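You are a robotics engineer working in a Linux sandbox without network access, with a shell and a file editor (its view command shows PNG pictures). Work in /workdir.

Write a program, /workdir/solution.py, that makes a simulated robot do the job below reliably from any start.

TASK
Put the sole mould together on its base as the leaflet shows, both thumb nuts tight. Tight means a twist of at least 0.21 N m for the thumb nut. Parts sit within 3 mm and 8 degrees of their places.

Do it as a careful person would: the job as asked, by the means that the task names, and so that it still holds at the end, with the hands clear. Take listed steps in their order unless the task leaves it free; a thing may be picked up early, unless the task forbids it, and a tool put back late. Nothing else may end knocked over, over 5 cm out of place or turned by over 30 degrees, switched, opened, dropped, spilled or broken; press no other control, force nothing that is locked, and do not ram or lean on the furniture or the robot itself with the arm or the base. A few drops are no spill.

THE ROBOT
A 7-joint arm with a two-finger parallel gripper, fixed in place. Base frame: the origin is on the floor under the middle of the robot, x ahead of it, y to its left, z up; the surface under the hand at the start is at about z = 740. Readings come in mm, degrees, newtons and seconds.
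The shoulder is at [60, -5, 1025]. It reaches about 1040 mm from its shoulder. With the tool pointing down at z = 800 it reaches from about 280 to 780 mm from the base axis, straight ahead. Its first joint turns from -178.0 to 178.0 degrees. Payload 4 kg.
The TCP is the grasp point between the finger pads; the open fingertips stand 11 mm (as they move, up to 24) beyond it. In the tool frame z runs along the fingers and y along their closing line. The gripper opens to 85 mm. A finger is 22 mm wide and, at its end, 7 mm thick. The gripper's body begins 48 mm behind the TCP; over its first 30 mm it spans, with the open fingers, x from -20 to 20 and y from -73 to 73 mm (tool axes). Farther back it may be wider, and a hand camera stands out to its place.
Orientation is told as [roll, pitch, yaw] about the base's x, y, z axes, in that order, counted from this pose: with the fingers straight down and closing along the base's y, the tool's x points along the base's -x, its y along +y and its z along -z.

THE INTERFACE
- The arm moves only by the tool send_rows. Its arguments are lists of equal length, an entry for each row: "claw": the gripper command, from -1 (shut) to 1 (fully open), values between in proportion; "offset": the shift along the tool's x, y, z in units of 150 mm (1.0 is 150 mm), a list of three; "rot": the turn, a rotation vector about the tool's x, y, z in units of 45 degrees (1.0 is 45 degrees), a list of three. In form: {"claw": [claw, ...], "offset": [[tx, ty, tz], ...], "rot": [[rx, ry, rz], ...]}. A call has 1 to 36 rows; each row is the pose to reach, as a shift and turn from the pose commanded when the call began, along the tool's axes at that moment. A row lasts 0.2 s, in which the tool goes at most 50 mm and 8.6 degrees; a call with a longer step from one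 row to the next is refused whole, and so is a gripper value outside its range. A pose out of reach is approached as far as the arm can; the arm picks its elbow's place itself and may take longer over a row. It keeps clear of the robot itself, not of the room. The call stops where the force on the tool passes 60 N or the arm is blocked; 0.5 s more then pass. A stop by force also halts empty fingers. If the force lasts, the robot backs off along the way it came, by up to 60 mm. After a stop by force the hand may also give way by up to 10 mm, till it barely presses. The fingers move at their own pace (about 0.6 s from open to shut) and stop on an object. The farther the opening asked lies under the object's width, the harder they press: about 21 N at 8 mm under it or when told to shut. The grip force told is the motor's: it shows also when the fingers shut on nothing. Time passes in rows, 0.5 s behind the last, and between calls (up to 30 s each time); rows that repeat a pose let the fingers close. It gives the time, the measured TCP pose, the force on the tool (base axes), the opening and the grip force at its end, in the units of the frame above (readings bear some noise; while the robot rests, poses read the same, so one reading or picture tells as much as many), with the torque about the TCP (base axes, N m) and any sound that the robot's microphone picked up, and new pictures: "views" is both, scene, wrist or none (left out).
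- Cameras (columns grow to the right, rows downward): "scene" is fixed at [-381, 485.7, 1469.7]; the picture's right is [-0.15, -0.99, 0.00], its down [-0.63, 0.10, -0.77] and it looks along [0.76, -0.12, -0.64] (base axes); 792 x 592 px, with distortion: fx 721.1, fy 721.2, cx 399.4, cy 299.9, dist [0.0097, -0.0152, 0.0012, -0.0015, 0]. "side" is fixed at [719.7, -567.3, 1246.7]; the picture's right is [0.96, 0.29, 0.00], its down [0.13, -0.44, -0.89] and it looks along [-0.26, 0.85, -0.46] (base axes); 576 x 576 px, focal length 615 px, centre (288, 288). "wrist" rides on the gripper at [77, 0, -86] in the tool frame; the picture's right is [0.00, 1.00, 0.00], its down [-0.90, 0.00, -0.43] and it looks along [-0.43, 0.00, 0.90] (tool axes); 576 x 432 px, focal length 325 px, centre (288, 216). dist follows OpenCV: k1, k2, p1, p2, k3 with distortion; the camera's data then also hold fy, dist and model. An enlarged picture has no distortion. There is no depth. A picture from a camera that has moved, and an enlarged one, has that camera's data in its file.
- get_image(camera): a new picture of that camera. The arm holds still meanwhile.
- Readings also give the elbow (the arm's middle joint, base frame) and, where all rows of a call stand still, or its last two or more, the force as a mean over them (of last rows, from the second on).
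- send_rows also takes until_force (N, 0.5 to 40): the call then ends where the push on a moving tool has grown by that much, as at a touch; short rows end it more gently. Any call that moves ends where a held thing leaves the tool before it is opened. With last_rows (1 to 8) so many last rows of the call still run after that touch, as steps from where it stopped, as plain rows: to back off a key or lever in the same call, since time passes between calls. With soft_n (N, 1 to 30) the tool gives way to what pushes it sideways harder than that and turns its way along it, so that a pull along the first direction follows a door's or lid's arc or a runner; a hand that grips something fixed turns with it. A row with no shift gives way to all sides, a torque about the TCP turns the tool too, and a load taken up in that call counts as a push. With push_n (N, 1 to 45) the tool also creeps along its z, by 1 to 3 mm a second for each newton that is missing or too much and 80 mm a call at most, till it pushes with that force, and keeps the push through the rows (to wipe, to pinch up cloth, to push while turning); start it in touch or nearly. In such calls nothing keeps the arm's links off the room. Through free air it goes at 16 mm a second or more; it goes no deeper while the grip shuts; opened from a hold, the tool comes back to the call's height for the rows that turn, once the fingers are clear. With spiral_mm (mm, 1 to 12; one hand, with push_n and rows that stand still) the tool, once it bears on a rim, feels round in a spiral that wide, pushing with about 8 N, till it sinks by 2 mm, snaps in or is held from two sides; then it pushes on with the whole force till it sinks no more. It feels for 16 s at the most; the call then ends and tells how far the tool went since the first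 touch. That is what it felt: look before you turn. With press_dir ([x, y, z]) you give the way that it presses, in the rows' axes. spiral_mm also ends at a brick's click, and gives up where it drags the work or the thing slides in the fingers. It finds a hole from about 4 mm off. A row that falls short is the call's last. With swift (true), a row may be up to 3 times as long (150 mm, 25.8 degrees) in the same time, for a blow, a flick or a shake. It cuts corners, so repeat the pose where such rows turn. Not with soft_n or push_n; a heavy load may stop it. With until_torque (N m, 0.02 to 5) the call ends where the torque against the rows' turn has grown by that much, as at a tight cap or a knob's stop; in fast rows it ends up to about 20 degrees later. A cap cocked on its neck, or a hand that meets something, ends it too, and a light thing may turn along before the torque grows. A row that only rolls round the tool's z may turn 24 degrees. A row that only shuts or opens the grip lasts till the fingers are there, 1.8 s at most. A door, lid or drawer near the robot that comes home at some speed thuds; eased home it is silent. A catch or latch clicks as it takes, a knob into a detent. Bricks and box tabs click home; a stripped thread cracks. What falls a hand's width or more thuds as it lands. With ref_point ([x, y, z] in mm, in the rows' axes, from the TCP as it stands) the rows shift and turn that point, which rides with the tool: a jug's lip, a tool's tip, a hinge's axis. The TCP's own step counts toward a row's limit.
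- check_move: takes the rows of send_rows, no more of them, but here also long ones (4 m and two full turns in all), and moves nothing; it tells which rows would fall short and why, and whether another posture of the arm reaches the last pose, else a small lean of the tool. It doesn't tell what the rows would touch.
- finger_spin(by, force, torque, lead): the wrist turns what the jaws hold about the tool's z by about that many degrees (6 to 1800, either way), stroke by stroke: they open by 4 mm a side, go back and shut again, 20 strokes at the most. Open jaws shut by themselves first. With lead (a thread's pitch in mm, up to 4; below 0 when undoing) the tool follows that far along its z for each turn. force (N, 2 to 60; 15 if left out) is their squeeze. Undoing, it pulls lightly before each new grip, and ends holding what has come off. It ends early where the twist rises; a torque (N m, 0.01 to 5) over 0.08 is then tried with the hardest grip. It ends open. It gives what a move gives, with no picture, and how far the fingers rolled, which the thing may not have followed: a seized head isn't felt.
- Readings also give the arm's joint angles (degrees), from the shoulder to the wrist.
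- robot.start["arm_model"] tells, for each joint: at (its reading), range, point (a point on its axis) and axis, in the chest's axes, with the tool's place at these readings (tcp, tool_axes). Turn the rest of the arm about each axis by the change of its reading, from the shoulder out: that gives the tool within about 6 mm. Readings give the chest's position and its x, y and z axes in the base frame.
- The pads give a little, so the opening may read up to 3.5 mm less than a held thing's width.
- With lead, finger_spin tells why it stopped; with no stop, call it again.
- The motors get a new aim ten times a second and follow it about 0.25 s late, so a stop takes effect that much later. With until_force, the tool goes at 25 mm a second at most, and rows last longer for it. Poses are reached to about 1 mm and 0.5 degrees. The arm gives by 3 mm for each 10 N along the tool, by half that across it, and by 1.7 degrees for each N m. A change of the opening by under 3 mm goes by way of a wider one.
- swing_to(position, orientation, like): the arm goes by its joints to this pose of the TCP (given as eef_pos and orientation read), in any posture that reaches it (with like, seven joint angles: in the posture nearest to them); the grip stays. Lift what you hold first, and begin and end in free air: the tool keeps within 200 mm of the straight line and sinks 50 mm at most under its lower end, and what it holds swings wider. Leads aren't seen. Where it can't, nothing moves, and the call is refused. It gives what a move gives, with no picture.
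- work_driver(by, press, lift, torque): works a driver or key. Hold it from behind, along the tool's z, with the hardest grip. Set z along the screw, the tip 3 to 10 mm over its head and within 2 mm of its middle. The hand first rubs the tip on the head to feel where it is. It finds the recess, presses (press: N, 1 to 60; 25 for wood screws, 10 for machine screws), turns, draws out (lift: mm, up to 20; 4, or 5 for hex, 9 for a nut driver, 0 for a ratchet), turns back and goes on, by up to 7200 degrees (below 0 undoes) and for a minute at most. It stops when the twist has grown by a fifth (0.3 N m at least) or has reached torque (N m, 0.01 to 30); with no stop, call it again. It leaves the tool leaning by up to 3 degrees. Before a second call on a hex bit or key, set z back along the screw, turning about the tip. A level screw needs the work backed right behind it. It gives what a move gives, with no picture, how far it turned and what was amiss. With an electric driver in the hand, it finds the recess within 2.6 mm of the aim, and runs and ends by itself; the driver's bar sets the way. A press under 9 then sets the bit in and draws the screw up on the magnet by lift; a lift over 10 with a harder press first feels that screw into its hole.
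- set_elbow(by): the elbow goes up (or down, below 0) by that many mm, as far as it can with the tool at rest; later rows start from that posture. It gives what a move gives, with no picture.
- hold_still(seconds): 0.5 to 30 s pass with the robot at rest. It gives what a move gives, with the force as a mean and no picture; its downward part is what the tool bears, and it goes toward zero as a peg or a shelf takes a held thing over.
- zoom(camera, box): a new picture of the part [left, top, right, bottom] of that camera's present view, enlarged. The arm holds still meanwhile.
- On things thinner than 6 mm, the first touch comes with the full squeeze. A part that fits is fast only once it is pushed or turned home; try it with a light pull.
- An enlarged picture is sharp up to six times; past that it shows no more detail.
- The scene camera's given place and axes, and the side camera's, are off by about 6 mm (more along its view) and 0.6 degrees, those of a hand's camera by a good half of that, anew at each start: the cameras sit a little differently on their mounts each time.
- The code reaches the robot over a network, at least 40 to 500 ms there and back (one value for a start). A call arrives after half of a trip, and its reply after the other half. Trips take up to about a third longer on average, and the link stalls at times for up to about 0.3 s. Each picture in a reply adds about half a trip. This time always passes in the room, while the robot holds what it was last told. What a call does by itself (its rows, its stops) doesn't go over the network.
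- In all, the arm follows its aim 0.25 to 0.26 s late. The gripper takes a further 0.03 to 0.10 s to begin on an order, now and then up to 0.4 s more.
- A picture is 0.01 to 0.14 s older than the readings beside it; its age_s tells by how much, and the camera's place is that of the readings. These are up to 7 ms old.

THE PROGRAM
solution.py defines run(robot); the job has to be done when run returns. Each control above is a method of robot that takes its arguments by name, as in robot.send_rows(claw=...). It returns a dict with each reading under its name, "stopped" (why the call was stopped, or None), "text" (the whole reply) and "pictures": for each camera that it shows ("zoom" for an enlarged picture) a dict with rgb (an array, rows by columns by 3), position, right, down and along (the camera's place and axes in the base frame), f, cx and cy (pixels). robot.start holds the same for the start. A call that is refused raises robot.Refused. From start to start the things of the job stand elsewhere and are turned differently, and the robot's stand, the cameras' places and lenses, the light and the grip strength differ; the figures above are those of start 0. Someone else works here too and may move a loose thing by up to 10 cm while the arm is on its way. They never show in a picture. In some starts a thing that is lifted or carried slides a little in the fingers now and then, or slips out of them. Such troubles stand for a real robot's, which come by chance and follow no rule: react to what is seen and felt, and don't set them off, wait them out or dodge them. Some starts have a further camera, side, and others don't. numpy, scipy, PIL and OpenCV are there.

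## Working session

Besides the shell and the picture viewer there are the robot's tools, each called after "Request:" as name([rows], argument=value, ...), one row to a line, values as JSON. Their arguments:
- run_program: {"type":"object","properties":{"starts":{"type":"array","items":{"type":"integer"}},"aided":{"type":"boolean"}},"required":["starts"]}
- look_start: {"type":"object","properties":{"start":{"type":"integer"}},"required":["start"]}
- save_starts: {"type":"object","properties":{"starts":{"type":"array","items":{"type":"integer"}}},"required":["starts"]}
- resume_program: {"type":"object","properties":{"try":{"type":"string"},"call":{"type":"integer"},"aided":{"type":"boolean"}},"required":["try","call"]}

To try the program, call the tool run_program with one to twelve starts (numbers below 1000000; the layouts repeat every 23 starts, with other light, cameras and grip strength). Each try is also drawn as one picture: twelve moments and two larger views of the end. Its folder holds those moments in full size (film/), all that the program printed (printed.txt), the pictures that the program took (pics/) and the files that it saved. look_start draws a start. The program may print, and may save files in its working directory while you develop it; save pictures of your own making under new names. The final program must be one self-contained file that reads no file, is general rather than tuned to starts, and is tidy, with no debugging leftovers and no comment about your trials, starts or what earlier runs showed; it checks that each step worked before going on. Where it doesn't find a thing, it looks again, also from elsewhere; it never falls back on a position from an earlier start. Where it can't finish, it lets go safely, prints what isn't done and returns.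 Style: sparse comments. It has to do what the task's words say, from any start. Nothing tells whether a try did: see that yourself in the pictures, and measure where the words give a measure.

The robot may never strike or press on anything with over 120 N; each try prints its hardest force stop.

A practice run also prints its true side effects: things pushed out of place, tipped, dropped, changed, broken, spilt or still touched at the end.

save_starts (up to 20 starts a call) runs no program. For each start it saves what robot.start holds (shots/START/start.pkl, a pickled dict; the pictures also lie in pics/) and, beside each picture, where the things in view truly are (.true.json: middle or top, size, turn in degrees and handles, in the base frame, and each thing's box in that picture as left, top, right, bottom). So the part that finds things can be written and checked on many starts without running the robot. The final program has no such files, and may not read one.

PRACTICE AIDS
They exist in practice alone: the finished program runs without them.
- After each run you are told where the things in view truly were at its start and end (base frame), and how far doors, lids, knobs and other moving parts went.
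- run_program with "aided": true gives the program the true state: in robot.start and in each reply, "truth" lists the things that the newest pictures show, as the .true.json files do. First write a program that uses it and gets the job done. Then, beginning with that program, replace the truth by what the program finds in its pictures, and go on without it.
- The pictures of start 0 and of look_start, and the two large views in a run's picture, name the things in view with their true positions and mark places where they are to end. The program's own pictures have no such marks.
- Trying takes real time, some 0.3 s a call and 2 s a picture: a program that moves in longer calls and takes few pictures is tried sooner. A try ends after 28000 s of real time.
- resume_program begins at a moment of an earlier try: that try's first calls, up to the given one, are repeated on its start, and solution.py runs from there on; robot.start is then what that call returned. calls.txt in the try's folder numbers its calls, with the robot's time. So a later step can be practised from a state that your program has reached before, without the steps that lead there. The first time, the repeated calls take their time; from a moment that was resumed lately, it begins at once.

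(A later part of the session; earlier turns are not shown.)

```bash
cd /workdir/dev; wc -l *.py; cat mk.sh; cat a_base.py b_arm.py c_shapes.py
```

```text
   74 a_base.py
  155 b_arm.py
  157 c_shapes.py
  255 d_vision.py
   63 dbg.py
   24 e1.py
   34 e2.py
   31 e3.py
   28 e4.py
   17 e5.py
  109 e_plan.py
  202 f_job.py
   15 m1.py
   12 m2.py
   30 m3.py
    3 st.py
    1 state.py
   66 x0.py
 1276 total
#!/bin/bash
cd /workdir/dev; cat a_base.py b_arm.py c_shapes.py d_vision.py e_plan.py f_job.py "$@" > ../solution.py; python3 -c "exec(open('/workdir/solution.py').read())"
"""Assembles the sole mould as its leaflet shows. Units: mm, degrees, newtons; poses are 4 x 4 matrices."""
from functools import lru_cache

import cv2
import numpy as np
from scipy.optimize import least_squares
from scipy.spatial.transform import Rotation

UP = np.array([0.0, 0.0, 1.0])
DOWN = np.diag([-1.0, 1.0, -1.0, 1.0])


class Trouble(Exception):
    """A step that has failed and may be tried again."""


# ---------------------------------------------------------------- geometry

def shift(x=0.0, y=0.0, z=0.0):
    T = np.eye(4)
    T[:3, 3] = x, y, z
    return T


def turn(x=0.0, y=0.0, z=0.0):
    T = np.eye(4)
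    T[:3, :3] = cv2.Rodrigues(np.radians([x, y, z]).astype(float))[0]
    return T


def screw(v):
    return shift(*v[:3]) @ turn(*v[3:6])


def unscrew(T):
    return np.r_[T[:3, 3], Rotation.from_matrix(T[:3, :3]).as_rotvec(degrees=True)]


def inv(T):
    return np.linalg.inv(T)


def apply(T, points):
    return np.asarray(points, float) @ T[:3, :3].T + T[:3, 3]


def raised(T, dz):
    return shift(z=dz) @ T


def flat(x, y, z, yaw):
    return shift(x, y, z) @ turn(z=yaw)


def heading(T):
    return np.degrees(np.arctan2(T[1, 0] - T[0, 1], T[0, 0] + T[1, 1]))


def slant(T):
    return np.degrees(np.arccos(np.clip(T[2, 2], -1, 1)))


def wrap(angle):
    return (angle + 180) % 360 - 180


def norm(v):
    return np.linalg.norm(v, axis=-1)


def apart(A, B):
    return norm(A[:2, 3] - B[:2, 3])


# ---------------------------------------------------------------- arm

SHOULDER = np.array([60.0, 0.0, 1025.0])
UPPER_ARM, FOREARM, HAND = 420.8, 314.4, 309.5


def azimuth(p):
    return np.degrees(np.arctan2(p[1] - SHOULDER[1], p[0] - SHOULDER[0]))


def radius(p):
    return norm(np.asarray(p)[..., :2] - SHOULDER[:2])


def polar(r, angle, z):
    return np.array([SHOULDER[0] + r * np.cos(np.radians(angle)), SHOULDER[1] + r * np.sin(np.radians(angle)), z])


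def tool_pose(p, roll, tilt=0.0):
    """Roll 0 has the camera on the far side; a positive tilt swings the fingers toward the camera's side."""
    return flat(*p, azimuth(p) + 180 + roll) @ DOWN @ turn(y=tilt)


def roll_of(T):
    return wrap(heading(T @ DOWN) - azimuth(T[:3, 3]) - 180)


def tip_reach(width):
    return np.sqrt(57.0 ** 2 - (width / 2 - 5.7) ** 2) - 32.7


def posture(T):
    """The wrist's distance from the shoulder and the joint angles with the elbow on top."""
    w = T[:3, 3] - HAND * T[:3, 2] - SHOULDER
    span = norm(w)
    elbow = np.arccos(np.clip((span ** 2 - UPPER_ARM ** 2 - FOREARM ** 2) / (2 * UPPER_ARM * FOREARM), -1, 1))
    base = np.arctan2(w[1], w[0])
    lift = np.arctan2(np.hypot(w[0], w[1]), w[2]) - np.arctan2(FOREARM * np.sin(elbow), UPPER_ARM + FOREARM * np.cos(elbow))
    M = (turn(z=np.degrees(base)) @ turn(y=np.degrees(lift + elbow)))[:3, :3].T @ T[:3, :3] * [-1, -1, 1]
    wrist = -np.arctan2(M[1, 2], M[0, 2]), np.arccos(np.clip(M[2, 2], -1, 1)), -np.arctan2(M[2, 1], -M[2, 0])
    return span, np.degrees([base, lift, 0, elbow, *wrist])


def strain(T):
    """0 for an easy pose, 1 at the edge of the arm's range, more beyond it."""
    span, joints = posture(T)
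    wrist = T[:3, 3] - HAND * T[:3, 2]
    body = min((40 - wrist[0]) / 40, (345 - abs(wrist[1])) / 40)
    return max(0, body, (span - 690) / 34, (300 - span) / 35, (joints[5] - 100) / 13, (abs(joints[6]) - 110) / 50,
               (abs(roll_of(T)) - 110) / 50, (abs(joints[4]) - 45) / 40, (18 - joints[5]) / 14)


class Arm:
    def __init__(self, robot):
        self.robot = robot
        self.opening = 85.0
        self.bias = np.zeros(3)
        self.read(robot.start)
        self.aim = self.pose.copy()
        self.doubt = np.array([0.1, 0.005])
        self.rest_force = np.zeros(3)
        last = robot.start['joint angles'][6]
        self.roll = last + wrap(roll_of(self.pose) - last)

    def read(self, reply):
        self.reply = reply
        self.pose = np.eye(4)
        self.pose[:3, :3] = Rotation.from_euler('xyz', reply['orientation'], degrees=True).as_matrix()
        self.pose = shift(*reply['eef_pos'] + self.bias) @ self.pose @ DOWN
        self.width = reply['gripper_width']
        self.force = np.array(reply['contact_force'])
        return reply

    def follow(self, poses, opening=None, **options):
        """Runs through the poses; tells whether the tool was stopped on the way."""
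        if opening is not None:
            self.opening = float(np.clip(opening, 0, 85))
        while poses:
            steps = [unscrew(inv(self.aim) @ T) for T in poses[:36]]
            count = next((i for i, s in enumerate(steps) if i and norm(s[3:]) > 165), len(steps))
            steps = np.array(steps[:count])
            self.read(self.robot.send_rows(claw=[self.opening / 42.5 - 1] * count, offset=(steps[:, :3] / 150).tolist(),
                                           rot=(steps[:, 3:] / 45).tolist(), views='none', **options))
            for T in poses[:count]:
                self.roll += wrap(roll_of(T) - self.roll)
            goal, poses = poses[count - 1], poses[count:]
            way = goal[:3, 3] - self.aim[:3, 3]
            self.aim = goal
            if 'as far along as the tool got' in (self.reply['stopped'] or '') and norm(way) > 0:
                self.aim = shift(*way * (way @ (self.pose[:3, 3] - goal[:3, 3])) / (way @ way)) @ goal
                self.doubt[0] += 0.1
                return True
            stopped = bool(self.reply['stopped']) or norm(self.pose[:3, 3] - goal[:3, 3]) > 12 and 'push_n' not in options
            if stopped or 'push_n' in options or 'soft_n' in options:
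                self.resync()
                if stopped:
                    return True
            elif norm(way) > 0 and not options:
                self.doubt += [0.01 + (norm(way) / 600) ** 2, 0.0003]
                self.blend(0.25 + (min(norm(way), 150) / 120) ** 2)
        return False

    def blend(self, variance):
        """Readings scatter round the commanded pose, which is not told: keep a running estimate of it."""
        error, scatter = unscrew(inv(self.aim) @ self.pose), np.array([variance, 0.05])
        self.doubt = np.maximum(self.doubt, norm(error.reshape(2, 3)) ** 2 / 3 - 2.5 * scatter)
        gain = self.doubt / (self.doubt + scatter)
        self.aim = self.aim @ screw(np.repeat(gain, 3) * error)
        self.doubt *= 1 - gain

    def agree_with(self, tool):
        """Takes over the tool's place as the hand's camera tells it."""
        change = tool[:3, 3] - self.pose[:3, 3]
        self.bias += change
        self.pose, self.aim = shift(*change) @ self.pose, shift(*change) @ self.aim

    def resync(self):
        self.aim, self.doubt = self.pose.copy(), np.array([1.0, 0.1])
        self.roll += wrap(roll_of(self.pose) - self.roll)

    def line(self, goal, step=30.0, opening=None, rest=1, **options):
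        v = unscrew(inv(self.aim) @ goal)
        n = int(max(norm(v[:3]) / step, norm(v[3:]) / 7.5)) + 1
        return self.follow([self.aim @ screw(v * min(k / n, 1)) for k in range(1, n + 1 + rest)], opening, **options)

    def grip(self, opening):
        self.follow([self.aim] * 2, opening)

    def route(self, goals, step=42):
        """Poses along straight legs that keep off the shoulder, the tool rolling the way that its last joint allows."""
        def numbers(T, roll):
            return np.r_[T[:3, 3], roll, unscrew(turn(z=-heading(T @ DOWN)) @ T @ DOWN)[3:]]

        def pose(v, nearest):
            p = polar(max(radius(v[:3]), nearest), azimuth(v), v[2])
            return flat(*p, azimuth(p) + v[3] + 180) @ turn(*v[4:]) @ DOWN

        poses, a = [], numbers(self.aim, self.roll + wrap(roll_of(self.aim) - self.roll))
        for goal in goals:
            b = numbers(goal, roll_of(goal))
            for n in range(1, 200):
                leg = [pose(v, min(radius(a), radius(b), 420)) for v in np.linspace(a, b, n + 1)]
                moves = (unscrew(inv(A) @ B) for A, B in zip(leg, leg[1:]))
                if abs(b[3] - a[3]) < 30 * n and all(norm(m[:3]) < step and norm(m[3:]) < 8 for m in moves):
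                    break
            poses, a = poses + leg[1:], b
        return poses

    def lift_elbow(self):
        joints = posture(self.pose)[1]
        sag = SHOULDER[2] + UPPER_ARM * np.cos(np.radians(joints[1])) - self.reply['elbow'][2]
        if sag > 25:
            self.read(self.robot.set_elbow(by=float(min(sag, 200))))


# ---------------------------------------------------------------- parts

def disc(r, x=0.0, y=0.0):
    a = (np.arange(48) + 0.5) * np.pi / 24
    return np.c_[x + r * np.cos(a), y + r * np.sin(a)]


def slab(length, width, r, x=0.0, y=0.0):
    return disc(r, x, y) + np.sign(disc(1)) * [length / 2 - r, width / 2 - r]


def pairs(*numbers):
    return np.reshape(numbers, (-1, 2)).astype(float)


def lifted(xy, z):
    return np.c_[xy, np.full(len(xy), float(z))]


def trace(polygon):
    """Points spread along a closed polygon, and the outward normals there."""
    sides = np.roll(polygon, -1, 0) - polygon
    ends = np.r_[0, np.cumsum(norm(sides))]
    count = int(np.clip(ends[-1], 20, 70 + ends[-1] / 5))
    at = (np.arange(count) + 0.5) * ends[-1] / count
    i = np.searchsorted(ends, at) - 1
    along = sides[i] / norm(sides[i])[:, None]
    sense = np.sign(cv2.contourArea(polygon.astype(np.float32), True))
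    return polygon[i] + along * (at - ends[i])[:, None], sense * along[:, ::-1] * [1, -1]


class Prism:
    """An upright piece of a part; holes are (x, y, radius), marks are polygons printed on its top."""

    def __init__(self, outline, low, high, holes=(), marks=(), shows='top sides foot'):
        self.outline, self.low, self.high, self.shows = outline, low, high, shows
        self.holes = [disc(r, x, y) for x, y, r in holes]
        self.rim = trace(outline)
        self.inner = [trace(p) for p in [*self.holes, *marks]]
        self.centre = outline.mean(0)
        self.round = np.ptp(norm(outline - self.centre)) < 0.01

    def edges(self, eye):
        """Points, directions and kinds (0 rim, 1 hole or mark, 2 side) of the edges turned to the eye."""
        xy, out = self.rim
        lines = [(xy, out, self.high, 0)] * ('top' in self.shows) + [(p, n, self.high, 1) for p, n in self.inner]
        if 'foot' in self.shows:
            seen = ((eye[:2] - xy) * out).sum(1) * (self.high - self.low) > 1.5 * norm(eye)
            lines.append((xy[seen], out[seen], self.low, 2))
        rows = [np.c_[lifted(p, z), lifted(n[:, ::-1] * [-1, 1], 0), np.full(len(p), kind)] for p, n, z, kind in lines]
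        r, d = norm(xy[0] - self.centre), eye[:2] - self.centre
        if 'sides' in self.shows and self.round and norm(d) > 0.25 * norm(eye):
            for side in (1, -1):
                a = np.arctan2(d[1], d[0]) + side * np.arccos(min(r / norm(d), 1))
                x, y = self.centre + r * np.array([np.cos(a), np.sin(a)])
                rows.append([(x, y, z, 0, 0, 1, 2) for z in np.arange(self.low + 1, self.high - 0.5, 1.5)])
        return np.vstack([np.zeros((0, 7)), *rows])


class Shape:
    """A kind of part, its origin on its underside. Its face is the prism that it is known by.

    Grips are (x, y, closing direction, width, height of the fingertips); turns counts its equal headings,
    0 for a round part.
    """

    def __init__(self, name, colour, prisms, grips=(), turns=1, face=0, spot=None):
        self.name, self.colour, self.grips, self.turns, self.spot = name, colour, grips, turns, spot
        self.face = prisms[face]
        self.prisms = sorted(prisms, key=lambda p: -p.high)
        self.height = self.prisms[0].high
        self.drop = max([0] + [-grip[4] for grip in grips])
        self.reach = max(norm(p.outline).max() for p in prisms)
        grid = np.linspace(-self.reach, self.reach, 25 if self.reach > 50 else 13)
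        depth = {(x, y): min([cv2.pointPolygonTest(self.face.outline.astype(np.float32), (x, y), True)] +
                             [-cv2.pointPolygonTest(h.astype(np.float32), (x, y), True) for h in self.face.holes])
                 for x in grid for y in grid}
        self.skin = np.array([p for p, d in depth.items() if d > 1.2])
        self.around = (self.face.rim[0] + self.face.rim[1] * (3 + 0.6 * self.face.high))[::3]


def sole_piece(name, x, y, outline, holes, grips, colour='grey', height=12):
    """A flat part that is given in the base's axes, and its place on the base."""
    prism = Prism(outline - [x, y], 0, height, [(a - x, b - y, r) for a, b, r in holes])
    shape = Shape(name, colour, [prism], [(a - x, b - y, *rest) for a, b, *rest in grips])
    shape.seat = shift(x, y)
    return shape


PIN_HOLES = [(x, y) for x in (-74, 74) for y in (-36, 36)]
STUDS = [(-104, 0), (104, 0)]
DOWELS = [(-61, -2, 18.7), (-47, -2, 18.7), (-27, -7, 8.7), (-3, 6, 8.7), (22, 14, 8.7), (22, -14, 8.7),
          (51, 13, 8.7), (51, -7, 8.7)]
PLATE = 20.0

BASE = Shape('base', 'navy', [
    Prism(slab(256, 124, 3), 0, PLATE, [(x, y, 5.3) for x, y in PIN_HOLES], [pairs(104, -43, 104, -57, 124, -50)]),
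    *[Prism(disc(3.9, x, y), PLATE, PLATE + 52, shows='') for x, y in STUDS],
    *[Prism(disc(2.5, x, y), PLATE, PLATE + h, shows='') for x, y, h in DOWELS]], spot=(110, -50, 'brass'))
HEEL = sole_piece('heel insert', -55, -2, pairs(
    -70.4, 10.7, -72.1, 8.6, -73.7, 5.6, -74.8, 1.8, -75.2, -1.5, -75.1, -3.5, -73.8, -8.6, -72.3, -11.9, -69.9, -14.8,
    -66.9, -17.1, -62.8, -19, -55.6, -20.6, -49.3, -21.1, -34.7, -20.9, -34.7, 15.1, -40.9, 16.5, -48.4, 17.3,
    -51.8, 17.3, -59.2, 16.2, -62.5, 15.4, -67, 13.4),
    [(-61, -2, 3), (-47, -2, 3)], [(-49, -1.9, 90, 38.4, 2.5), (-55, -2, 0, 40.5, 2.5)])
WAIST = sole_piece('waist insert', -15, -3, pairs(
    3, 20, -3.8, 15.7, -7.3, 13.9, -11.1, 12.6, -15, 11.8, -19, 11.6, -22.5, 11.9, -33.3, 14.3, -33.3, -20.9,
    -26.3, -20.9, -18.8, -21.8, -7.7, -23.7, 3, -26.1),
    [(-27, -7, 3), (-3, 6, 3), (-15, -2, 6.6)], [(-21.5, -4.3, 85, 36, 2.5), (-15.15, -3, 0, 36.3, 2.5)])
BALL = sole_piece('ball insert', 22, 0, pairs(
    39.4, 28.5, 32.8, 28.4, 18.4, 26.6, 13.9, 25.5, 10.3, 24.1, 7.1, 22.5, 4.6, 20.9, 4.6, -26.6, 10.6, -27.9,
    13.8, -28.2, 18.3, -28.2, 33, -26.6, 39.4, -25.2),
    [(22, 14, 3), (22, -14, 3)], [(24, -0.2, 97, 54.7, 2.5), (22, 0, 0, 34.8, 2.5)])
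TOE = sole_piece('toe insert', 58, 2, pairs(
    65.7, 22.6, 60.6, 24.8, 55.2, 26.3, 44.1, 28, 41, 28.2, 41, -24.6, 45, -23.1, 51, -20.4, 55.1, -18.3, 58.9, -16,
    62.4, -13.5, 65.9, -10.6, 68.8, -7.6, 71.5, -3.9, 73.7, 1.1, 74.8, 4.7, 75.2, 6.5, 75.2, 9.1, 73.7, 13.9,
    71.8, 17.4, 69.2, 20.3),
    [(51, 13, 3), (51, -7, 3)], [(58.1, 6, 0, 34.2, 2.5), (45.1, 1.3, 81, 52.2, 2.5)])
RED = sole_piece('red side frame', 0, 36, pairs(
    -90, 48, -90, 0.7, -77, 0.7, -75, 6.6, -72.6, 10.6, -68.1, 14.5, -62.1, 17.1, -56.1, 18.2, -48.1, 18.6, -38.1, 17.4,
    -23.1, 13.7, -19.1, 13.3, -15.1, 13.5, -11.2, 14.4, -8.2, 15.6, 6.8, 24.3, 12.9, 26.9, 17.9, 28.1, 34.9, 30.2,
    39.9, 30.3, 55.9, 27.9, 62.9, 25.6, 67, 23.7, 69.9, 21.7, 73.4, 17.8, 75, 14.8, 76.7, 9.8, 76.7, 5.8, 75.6, 0.7,
    90, 0.7, 90, 48),
    [(-74, 36, 5.8), (74, 36, 5.8)], [(-16, 30.65, 90, 34.7, 14.5)], 'red', 24)
BLUE = sole_piece('blue side frame', 0, -36, pairs(
    90, -48, 90, -0.9, 75, -0.9, 72.9, -5.3, 70.8, -8.3, 67.2, -12.1, 64.4, -14.5, 56.4, -19.8, 44.3, -25.5,
    39.3, -27.2, 33.3, -28.5, 17.2, -30.2, 10.2, -29.6, -3.7, -26.3, -22.8, -23.2, -29.9, -22.9, -51.8, -23.1,
    -55.8, -22.6, -62.8, -21.1, -65.8, -19.8, -70.7, -16.4, -73.3, -13.5, -75.4, -9.5, -76.7, -4.5, -77, -0.9,
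    -90, -0.9, -90, -48),
    [(-74, -36, 5.8), (74, -36, 5.8)], [(17, -38.5, 90, 19.2, 14)], 'blue', 24)
CORE = Shape('heel core', 'orange', [Prism(slab(27.6, 19.6, 5), 0, 9, [(-7, 0, 3.1), (7, 0, 3.1)])],
             [(0, 0, 90, 19.6, 2), (0, 0, 0, 27.6, 2)], turns=2)
LID = Shape('lid', 'grey', [
    Prism(slab(236, 96, 4), 0, 8, [(x, y, 5.7) for x, y in PIN_HOLES] + [(x, y, 5.2) for x, y in STUDS]),
    Prism(slab(60, 32, 4), 8, 24, [(0, 0, 5.57)])], [(0, 0, 90, 32, 10.5), (0, 0, 0, 60, 10.5)], turns=2)
PLUG = Shape('size plug', 'brass', [Prism(disc(5.6), 20, 20.8, shows='top'), Prism(disc(5.85), 0.6, 20, shows='sides foot')],
             [(0, 0, 0, 11.8, 13.5)], turns=0)
PIN = Shape('guide pin', 'grey', [Prism(disc(3.8), 48, 51, shows='top'), Prism(disc(5), 2, 48, shows='sides foot')],
            [(0, 0, 0, 10, 33)], turns=0)
BUSH = Shape('sprue bush', 'brass', [Prism(disc(10.8), 14.8, 25.6, [(0, 0, 5.7)]), Prism(disc(4.8), 0.3, 14, shows='sides foot')],
             [(0, 0, 0, 22, 16)], turns=0)
WASHER = Shape('washer', 'grey', [Prism(disc(11), 0, 4, [(0, 0, 4.4)], shows='top foot')], [(0, 0, 0, 22, -1.5)], turns=0)
NUT = Shape('thumb nut', 'black', [Prism(disc(14.05), 0, 16, [(0, 0, 4.3)])], [(0, 0, 0, 28, 4)], turns=0)
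RACK = Shape('rack', 'wood', [Prism(slab(200, 100, 4), 0, 20, [(75, -25, 6)]),
                              *[Prism(slab(10, 32, 1, x, -25), 20, 27.2, shows='') for x in (-49, 11)]])
RACKED = {PIN: [(x, 25, 4) for x in (-75, -25, 25, 75)], WASHER: [(x, -25, 27.3) for x in (-49, 11)]}

# In the leaflet's order: the part, the part that takes it, and its seat there.
STEPS = [(WAIST, BASE, raised(WAIST.seat, PLATE)), (HEEL, BASE, raised(HEEL.seat, PLATE)),
         (TOE, BASE, raised(TOE.seat, PLATE)), (BALL, BASE, raised(BALL.seat, PLATE)),
         (CORE, BASE, shift(-54, -2, PLATE + 12)), (PLUG, WAIST, shift(0, 1, 0)),
         *[(PIN, BASE, shift(x, y, 4.7)) for x, y in PIN_HOLES],
         (BLUE, BASE, raised(BLUE.seat, PLATE)), (RED, BASE, raised(RED.seat, PLATE)),
         (LID, BASE, shift(z=PLATE + 24)), (BUSH, LID, shift(z=10)),
         *[(WASHER, BASE, shift(x, y, PLATE + 32)) for x, y in STUDS],
         *[(NUT, BASE, shift(x, y, PLATE + 36)) for x, y in STUDS]]
```

```bash
cd /workdir/dev; cat d_vision.py e_plan.py
```

```text
# ---------------------------------------------------------------- vision

CAMERA = shift(76.7, 0, -86.5) @ turn(y=-25.5) @ turn(z=90)
# log(red / green), log(blue / green), tolerance, least and most brightness against the table
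COLOURS = {'table': (-0.19, -0.13, 0.11, 0.2, 3), 'grey': (0.01, 0.04, 0.16, 0.55, 9), 'navy': (-0.06, 0.17, 0.16, 0, 0.9),
           'black': (0, 0.1, 0.2, 0, 0.7), 'blue': (-0.33, 0.33, 0.22, 0, 9), 'red': (0.7, -0.06, 0.3, 0, 9),
           'orange': (0.55, -0.55, 0.27, 0, 9), 'brass': (0.15, -0.8, 0.42, 0, 9), 'wood': (0.27, -0.3, 0.18, 0, 9)}
LEVEL = np.array([30, 30, 0.001, 0.001, 0.001, 20])


def block(*spans):
    """Corners of a block from (half x, least y, most y, z) cross-sections."""
    return np.array([(x, y, z) for half, a, b, z in spans for x in (-half, half) for y in (a, b)], float)


def finger_blocks(width):
    y, tip = width / 2, tip_reach(width)
    blocks = [block((11, y, y + 7.5, tip), (11, y, y + 13, tip - 38)),
              block((14, y + 3, y + 19, tip - 34), (20, 8 + y / 3, 52 + y / 2, -62))]
    return blocks + [b * [1, -1, 1] for b in blocks]


def sample(image, uv, border=0):
    count = uv.size // 2
    places = np.resize(np.clip(uv - 0.5, -9, 9999).astype(np.float32), (count // 256 + 1, 256, 2))
    values = cv2.remap(image, places, None, cv2.INTER_LINEAR, borderValue=border)
    return values.reshape(-1, *image.shape[2:])[:count].reshape(uv.shape[:-1] + image.shape[2:])


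class View:
    """A picture of the hand's camera. The mount is the camera's true place against its told one."""

    def __init__(self, picture, width, mount, light=None):
        self.told = np.eye(4)
        self.told[:3] = np.c_[picture['right'], picture['down'], picture['along'], picture['position']]
        self.f, self.centre, self.width = picture['f'], np.array([picture['cx'], picture['cy']]), width
        rgb = picture['rgb'].astype(np.float32) + 4
        self.size = np.array(rgb.shape[1::-1])
        self.glow = cv2.GaussianBlur((rgb / 128) ** 2.2, (0, 0), 0.8)
        soft = np.log(cv2.GaussianBlur(rgb, (0, 0), 1.2))
        self.chroma = np.dstack([soft[..., 0] - soft[..., 1], soft[..., 2] - soft[..., 1], soft[..., 1]])
        green = (self.chroma[..., :2].max(2) < -0.03) & (self.chroma[..., :2].sum(2) < -0.2)
        self.light = np.array([-0.19, -0.13, 4.9]) if light is None else light.copy()
        if green.mean() > 0.15:
            self.light = np.median(self.chroma[green], axis=0)
        self.masks = {}
        self.remount(mount)

    def remount(self, mount):
        self.pose = self.told @ mount
        self.eye = self.pose[:3, 3]
        self.tool = self.told @ inv(CAMERA)
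        self.hand = np.zeros(self.size[::-1], np.uint8)
        for corners in finger_blocks(self.width):
            cv2.fillConvexPoly(self.hand, cv2.convexHull(self.project(apply(self.tool, corners)).astype(np.int32)), 1)

    def project(self, points):
        local = (points - self.eye) @ self.pose[:3, :3]
        return self.centre + self.f * local[..., :2] / np.maximum(local[..., 2:], 10)

    def ground(self, uv, z):
        rays = np.c_[(uv - self.centre) / self.f, np.ones(len(uv))] @ self.pose[:3, :3].T
        return self.eye + rays * (z - self.eye[2]) / np.minimum(rays[:, 2:], -0.2)

    def colour(self, name):
        if name not in self.masks:
            a, b, tolerance, least, most = COLOURS[name]
            c = self.chroma - (self.light - [*COLOURS['table'][:2], 0]).astype(np.float32)
            near, bright = np.hypot(c[..., 0] - a, np.maximum(c[..., 1], -0.9) - b) < tolerance, np.exp(c[..., 2])
            self.masks[name] = near & (bright > least) & (bright < most)
        return (self.masks[name] & (self.hand == 0)).astype(np.float32)

    def cover(self, mask, prism, T):
        for z in np.linspace(prism.low, prism.high, 2 + int((prism.high - prism.low) / 2.5)):
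            cv2.fillPoly(mask, [self.project(apply(T, lifted(prism.outline, z))).astype(np.int32)], 1)

    def hidden(self, bodies=()):
        """The pixels taken up by the fingers and by these (shape, pose) pairs."""
        mask = self.hand.copy()
        for shape, T in bodies:
            for prism in shape.prisms:
                self.cover(mask, prism, T)
        return cv2.dilate(mask, np.ones((5, 5), np.uint8))

    def edges(self, shape, T, hidden, floor=0):
        """The shape's edges that are in sight above the floor, and the share of its rims and holes they make up."""
        mask, eye, rows, total = hidden.copy(), apply(inv(T), self.eye), [], 0
        for prism in shape.prisms:
            edges = prism.edges(eye)
            points = apply(T, edges[:, :3])
            uv = self.project(points)
            inside = (uv > 3).all(1) & (uv < self.size - 3).all(1)
            rows.append(edges[inside & (sample(mask, uv, 1) == 0) & (points[:, 2] > floor)])
            total += (edges[:, 6] < 2).sum()
            self.cover(mask, prism, T)
        rows = np.vstack(rows)
        return rows, (rows[:, 6] < 2).sum() / total

    def nearest_edges(self, points, directions, span):
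        """For each point, the picture's edge across its direction: place, normal and whether there is one."""
        uv = self.project(points)
        along = self.project(points + 0.01 * directions) - uv
        along /= norm(along)[:, None] + 1e-12
        normals = along[:, ::-1] * [-1, 1]
        steps = np.arange(-span - 1, span + 1.01, 0.5)
        line = uv[:, None] + normals[:, None] * steps[:, None]
        strips = [sample(self.glow, np.clip(line + k * along[:, None], 0.5, self.size - 0.5)) for k in (-1, 0, 1)]
        profile = sum(strips) / 3
        slope = norm(profile[:, 2:] - profile[:, :-2]) / 1.73
        askew = norm(strips[2] - strips[0])[:, 2:-2] / 3.46
        before, here, after = slope[:, :-2], slope[:, 1:-1], slope[:, 2:]
        contrast = 41 * here / profile[:, 2:-2].mean(2) ** 0.77
        peak = (here >= before) & (here > after) & (contrast > 2) & (askew < 0.6 * here)
        merit = peak * np.sqrt(np.minimum(contrast, 25)) * np.exp(-0.5 * (steps[2:-2] / span) ** 2)
        i = np.arange(len(uv)), merit.argmax(1)
        offset = steps[2:-2][i[1]] + 0.25 * (before - after)[i] / np.minimum((before + after - 2 * here)[i], -1e-9)
        found = peak[i]
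        return uv + normals * np.where(found, offset, 0)[:, None], normals, found


class Fit:
    """A shape's pose drawn onto the edges in a view; slack is how far it may stray, in its own axes."""

    def __init__(self, view, shape, guess, slack=LEVEL, hidden=None, span=3.0, floor=0):
        hidden = view.hidden() if hidden is None else hidden
        stiffness = np.diag(1 / np.square(np.array(slack, float) * [1, 1, 1, 1, 1, 1 if shape.turns else 1e-4]))
        self.shape, self.view, self.pose, self.quality = shape, view, guess, 0.0
        scale = view.f / norm(guess[:3, 3] - view.eye)
        for pixels in np.geomspace(max(span * scale, 2.5), 2, 4):
            edges, self.seen = view.edges(shape, self.pose, hidden, floor)
            if len(edges) < 10:
                return
            self.points = edges[:, :3]
            self.marks, self.normals, self.found = view.nearest_edges(
                apply(self.pose, self.points), edges[:, 3:6] @ self.pose[:3, :3].T, pixels)
            for _ in range(4):
                miss = self.miss(self.pose)
                slopes = np.array([self.miss(self.pose @ screw(step)) - miss for step in 0.01 * np.eye(6)]) / 0.01
                weighted = slopes * self.found / (1 + (4 * miss / pixels) ** 2)
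                strayed = unscrew(inv(guess) @ self.pose)
                self.pose = self.pose @ screw(-np.linalg.solve(weighted @ slopes.T + stiffness,
                                                               weighted @ miss + stiffness @ strayed))
        good = self.found & (abs(self.miss(self.pose)) < 0.65 + 0.25 * scale)
        shares = [good[edges[:, 6] == kind].mean() for kind in (0, 1) if (edges[:, 6] == kind).sum() > 8]
        self.quality = float(np.mean(shares) + min(shares)) / 2 if shares else 0.0

    def miss(self, T):
        return ((self.view.project(apply(T, self.points)) - self.marks) * self.normals).sum(1)

    def tint(self, colour, xy, z):
        uv = self.view.project(apply(self.pose, lifted(xy, z)))
        seen = sample(self.view.hand, uv, 1) == 0
        return sample(self.view.colour(colour), uv)[seen].mean() if seen.any() else 0.5

    def looks_right(self):
        shape = self.shape
        spot = not shape.spot or self.tint(shape.spot[2], disc(1.5, *shape.spot[:2]), shape.face.high) > 0.6
        return spot and self.tint(shape.colour, shape.skin, shape.face.high) > 0.5


def plan_view(view, low, high, cell, z):
    """A grid on the height z, and where its points are in the picture."""
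    grid = np.dstack(np.meshgrid(*(np.arange(a, b + cell, cell) for a, b in zip(low, high)), [z]))
    return grid[..., :2], view.project(grid)


def likely_places(view, shape, z, cell, near, within):
    """Groups of places that have the shape's colour and, in a wide search, the table or the rack round them."""
    top = z + shape.face.high
    corners = view.ground(view.size * pairs(0, 0, 1, 0, 0, 1, 1, 1), top)[:, :2]
    low, high = np.maximum(corners.min(0), view.eye[:2] - 450), np.minimum(corners.max(0), view.eye[:2] + 450)
    xy, uv = plan_view(view, low, high, 2 * cell, top)
    window = (2 * int(min(shape.reach * 0.3, 15) / cell) + 1,) * 2
    likely = cv2.blur(sample(view.colour(shape.colour), uv), window) > (0.6 if len(shape.skin) > 150 else 0.3)
    if near is not None:
        likely &= norm(xy - near[:2]) < within
    if within > 30 and likely.any():
        ring = view.project(lifted(disc(shape.reach + 12)[::3], 0) + lifted(xy[likely], top)[:, None])
        clear = view.colour('table') + view.colour('wood') + view.hand * np.float32(0.4)
        likely[likely] = sample(clear, ring, 0.4).mean(1) > 0.45
    count, groups = cv2.connectedComponents(cv2.dilate(likely.astype(np.uint8), np.ones((3, 3))))
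    return [xy[groups == k] for k in range(1, count)]


def matches(view, shape, z, cell, places):
    """The level poses at these places that agree best with the picture's edges and colours."""
    top, margin = z + shape.face.high, cell * (int(shape.reach / cell) + 4)
    low = places.min(0) - margin
    xy, uv = plan_view(view, low, places.max(0) + margin, cell, top)
    stride = np.array([1, xy.shape[1]])
    at = np.round((places - low) / cell).astype(int) @ stride
    seen = 1 - sample(view.hidden().astype(np.float32), uv, 1)
    skin = np.maximum(sample(view.colour(shape.colour), uv), 0.5 * (1 - seen)).ravel()
    blur = max(0.3, 0.4 * cell * view.f / (view.eye[2] - top))
    tone = 170 * sample(cv2.GaussianBlur(view.glow, (0, 0), blur), uv) ** 0.25
    gx, gy = (cv2.Sobel(tone, cv2.CV_32F, k, 1 - k) / 8 for k in (1, 0))
    xx, xy, yy = (gx * gx).sum(2), (gx * gy).sum(2), (gy * gy).sum(2)
    angle, strength, square = np.arctan2(2 * xy, xx - yy) / 2, np.sqrt(xx + yy), np.ones((3, 3))
    strength = (strength > 0.75 * cv2.dilate(strength, square)) * np.clip((strength - 2) / 6, 0, 1) * cv2.erode(seen, square)
    answers = [cv2.dilate(strength * cv2.pow(np.cos(angle - k * np.pi / 12), 12), square) for k in range(12)]
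    answers = np.array([np.maximum(cv2.GaussianBlur(a, (3, 3), 0), 0.4 * (1 - seen)).ravel() for a in answers])

    def cells(xy, yaw):
        return np.round(xy @ turn(z=yaw)[:2, :2].T / cell).astype(int) @ stride

    def response(lines, yaw, spots):
        xy, normals = (np.vstack(part) for part in zip(*lines))
        xy, normals = xy[::1 + len(xy) // 40], normals[::1 + len(xy) // 40]
        bins = np.round(np.arctan2(normals[:, 1], normals[:, 0]) * 12 / np.pi + yaw / 15).astype(int) % 12
        return answers[bins, spots[:, None] + cells(xy, yaw)].mean(1)

    scored = []
    for yaw in np.arange(0, 360 / shape.turns, min(12, 130 * cell / shape.reach)) if shape.turns else [0.0]:
        tint = skin[at[:, None] + cells(shape.skin[::1 + len(shape.skin) // 20], yaw)].mean(1)
        keep = np.flatnonzero(tint > 0.6)
        if not len(keep):
            continue
        score = response([shape.face.rim], yaw, at[keep])
        if shape.face.inner:
            score = 0.6 * score + 0.4 * response(shape.face.inner, yaw, at[keep])
        score *= 0.6 + 0.4 * tint[keep]
        scored += [(score[i], *places[keep[i]], yaw) for i in np.argsort(-score)[:20] if score[i] > 0.4]
    best = []
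    for score, x, y, yaw in sorted(scored, reverse=True):
        if len(best) < 4 and all(np.hypot(x - a, y - b) > 5 * cell or abs(wrap((yaw - c) * shape.turns)) > 30
                                 for _, a, b, c in best):
            best.append((score, x, y, yaw))
    return [flat(x, y, z, yaw) for score, x, y, yaw in best if score > 0.75 * best[0][0]]


def find(view, shape, z, slack=LEVEL, near=None, within=np.inf, hidden=None, floor=0):
    """The fits of the shape standing on the height z, the surest first."""
    cell, hidden = 2.0 if shape.reach > 50 else 1.0, view.hidden() if hidden is None else hidden
    guesses = [T for places in likely_places(view, shape, z, cell, near, within) for T in matches(view, shape, z, cell, places)]
    fits = [Fit(view, shape, T, slack, hidden, floor=floor) for T in guesses]
    return sorted((f for f in fits if f.quality > 0.55 and f.seen > 0.5 and f.looks_right()), key=lambda f: -f.quality)


def calibrate(fits):
    """The camera's mount and the base's pose that agree best with fits of the base from several sides."""
    first = fits[0].pose

    def base(v):
        return flat(*first[:3, 3] + v[6:9], heading(first) + v[9])

    def misses(v):
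        for fit in fits:
            fit.view.pose = fit.view.told @ screw(v)
            fit.view.eye = fit.view.pose[:3, 3]
        return np.concatenate([*[fit.miss(base(v))[fit.found] for fit in fits], v[:6] / [15, 15, 15, 2, 2, 2]])

    v = least_squares(misses, least_squares(misses, np.zeros(10), loss='soft_l1').x, loss='cauchy', f_scale=0.5).x
    return screw(v), base(v), np.median(abs(misses(v)))


# ---------------------------------------------------------------- planning

TILTS = (0, 8, -8, 16, 24, -16, 32)
LEANS = (0, 7, -7, 14, -14)
HAND_BLOCKS = [block((38, -45, 45, -62), (46, -46, 46, -200)), block((16, -18, 18, -70), (16, -18, 18, -100)) + [78, 0, 0],
               block((12, -18, 18, -95), (12, -18, 18, -125)) - [50, 0, 0], block((20, -48, 48, -145), (20, -48, 48, -170)) + [60, 0, 0]]
GROUND_LOW, GROUND_CELL = np.array([-1000.0, -1100.0]), 5.0


class Thing:
    """A part in the room; once mounted, its place is kept against its host."""

    def __init__(self, shape, place, host=None):
        self.shape, self.place, self.host = shape, place, host

    @property
    def pose(self):
        return self.host.pose @ self.place if self.host else self.place


@lru_cache(None)
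def hand_points(opening):
    weights = [np.kron([1 - c, c], np.kron([1 - a, a], [1 - b, b]))
               for a in np.linspace(0, 1, 6) for b in (0, 0.5, 1) for c in (0, 0.1, 0.3, 0.6, 1)]
    return np.vstack([np.array(weights) @ corners for corners in finger_blocks(opening) + HAND_BLOCKS])


def footprint(prism, T):
    top = apply(T, lifted(prism.outline, prism.high))
    if slant(T) < 10:
        return top[:, :2], top[:, 2].max()
    both = np.vstack([top, apply(T, lifted(prism.outline, prism.low))])
    return cv2.convexHull(both[:, :2].astype(np.float32))[:, 0], both[:, 2].max()


class Relief:
    """The heights of the things round a place. What isn't seen to be table may be a wall."""

    def __init__(self, things, centre, table, off_table):
        self.low, self.table, self.off_table = centre[:2] - 220, table, off_table
        self.heights = np.full((440, 440), table, np.float32)
        prints = [footprint(p, t.pose) for t in things if norm(t.pose[:2, 3] - centre[:2]) < 400 for p in t.shape.prisms]
        for outline, top in sorted(prints, key=lambda p: p[1]):
            cv2.fillPoly(self.heights, [np.round((outline - self.low) * 8).astype(np.int32)], float(top), shift=3)
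        self.near, self.wide = (cv2.dilate(self.heights, cv2.getStructuringElement(cv2.MORPH_ELLIPSE, (n, n))) for n in (3, 9))

    def cost(self, T, opening):
        """What it takes to put the tool there: 10 and more if it can't be done."""
        effort = max(strain(T), strain(raised(T, 70)))
        if effort > 1.15:
            return 10 * effort
        points = apply(T, hand_points(round(opening)))
        column, row = np.clip(np.round(points[:, :2] - self.low).astype(int), 0, 439).T
        near, wide = ((heights[row, column] - points[:, 2]).max() for heights in (self.near, self.wide))
        outside = sample(self.off_table, (points[:, :2] - GROUND_LOW) / GROUND_CELL + 0.5)
        wall = np.max((outside > 5) * (self.table + 20 + 1.4 * outside - points[:, 2]))
        return 10 * (near > 0.3) + 0.6 * (wide > 0.3) + min(wall / 20, 2) + 0.3 * effort + 10 * max(effort - 0.9, 0)


def headings(shape):
    return [turn(z=a) for a in range(0, 360, 360 // shape.turns if shape.turns else 15)]


def holds(shape):
    """The tool's poses on a part, with the width that it grips and how awkward each one is."""
    for tilt in TILTS:
        for rank, (x, y, direction, width, tip) in enumerate(shape.grips):
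            for flip in (90, -90) if shape.turns == 1 else (90,):
                finger = flat(x, y, tip + 11 * abs(np.sin(np.radians(tilt))), direction + flip) @ DOWN @ shift(0.18 * tilt)
                yield finger @ turn(y=tilt) @ shift(z=-tip_reach(width)), width, 0.5 * rank + max(tilt / 16, -tilt / 7)


class Plan:
    """How to take a part from its pose to a seat."""

    def __init__(self, shape, pose, source, seat=None, target=None):
        self.cost = np.inf
        for grip, width, awkward in holds(shape):
            if awkward >= self.cost:
                continue
            picks = []
            for lean in LEANS if shape.height > 20 and shape.turns else (0,):
                picks += [(source.cost(pose @ spin @ grip @ turn(x=lean), width + gap) + abs(lean) / 4 + 3 / gap, i, lean, width + gap)
                          for i, spin in enumerate(headings(shape)) for gap in (16, 8)]
            pick = min(picks)
            put = (0, 0, 8)
            if seat is not None:
                put = min((target.cost(raised(seat @ spin @ grip, shape.drop), width + gap - 6) + 2 / gap, i, gap)
                          for i, spin in enumerate(headings(shape)) for gap in (10, 4))
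            if awkward + pick[0] + put[0] < self.cost:
                self.cost, self.grip, self.width = awkward + pick[0] + put[0], grip, width
                self.spin, self.lean, self.opening = headings(shape)[pick[1]], pick[2], pick[3]
                self.seat_spin, self.release = headings(shape)[put[1]], put[2]

    def pick(self, pose):
        return pose @ self.spin @ self.grip @ turn(x=self.lean)


def vantage(target, distance, roll, tilt):
    """A pose of the tool from which its camera sees the target over the fingers."""
    camera = tool_pose(target, roll, tilt) @ CAMERA
    camera[:3, 3] = target
    T = camera @ shift(0, 0.1 * distance, -distance) @ inv(CAMERA)
    for _ in range(30):
        if strain(T) > 0.85:
            T = shift(*polar(radius(T[:3, 3]) * 0.96 + 20, azimuth(T[:3, 3]), T[2, 3]) - T[:3, 3]) @ T
    return T
```

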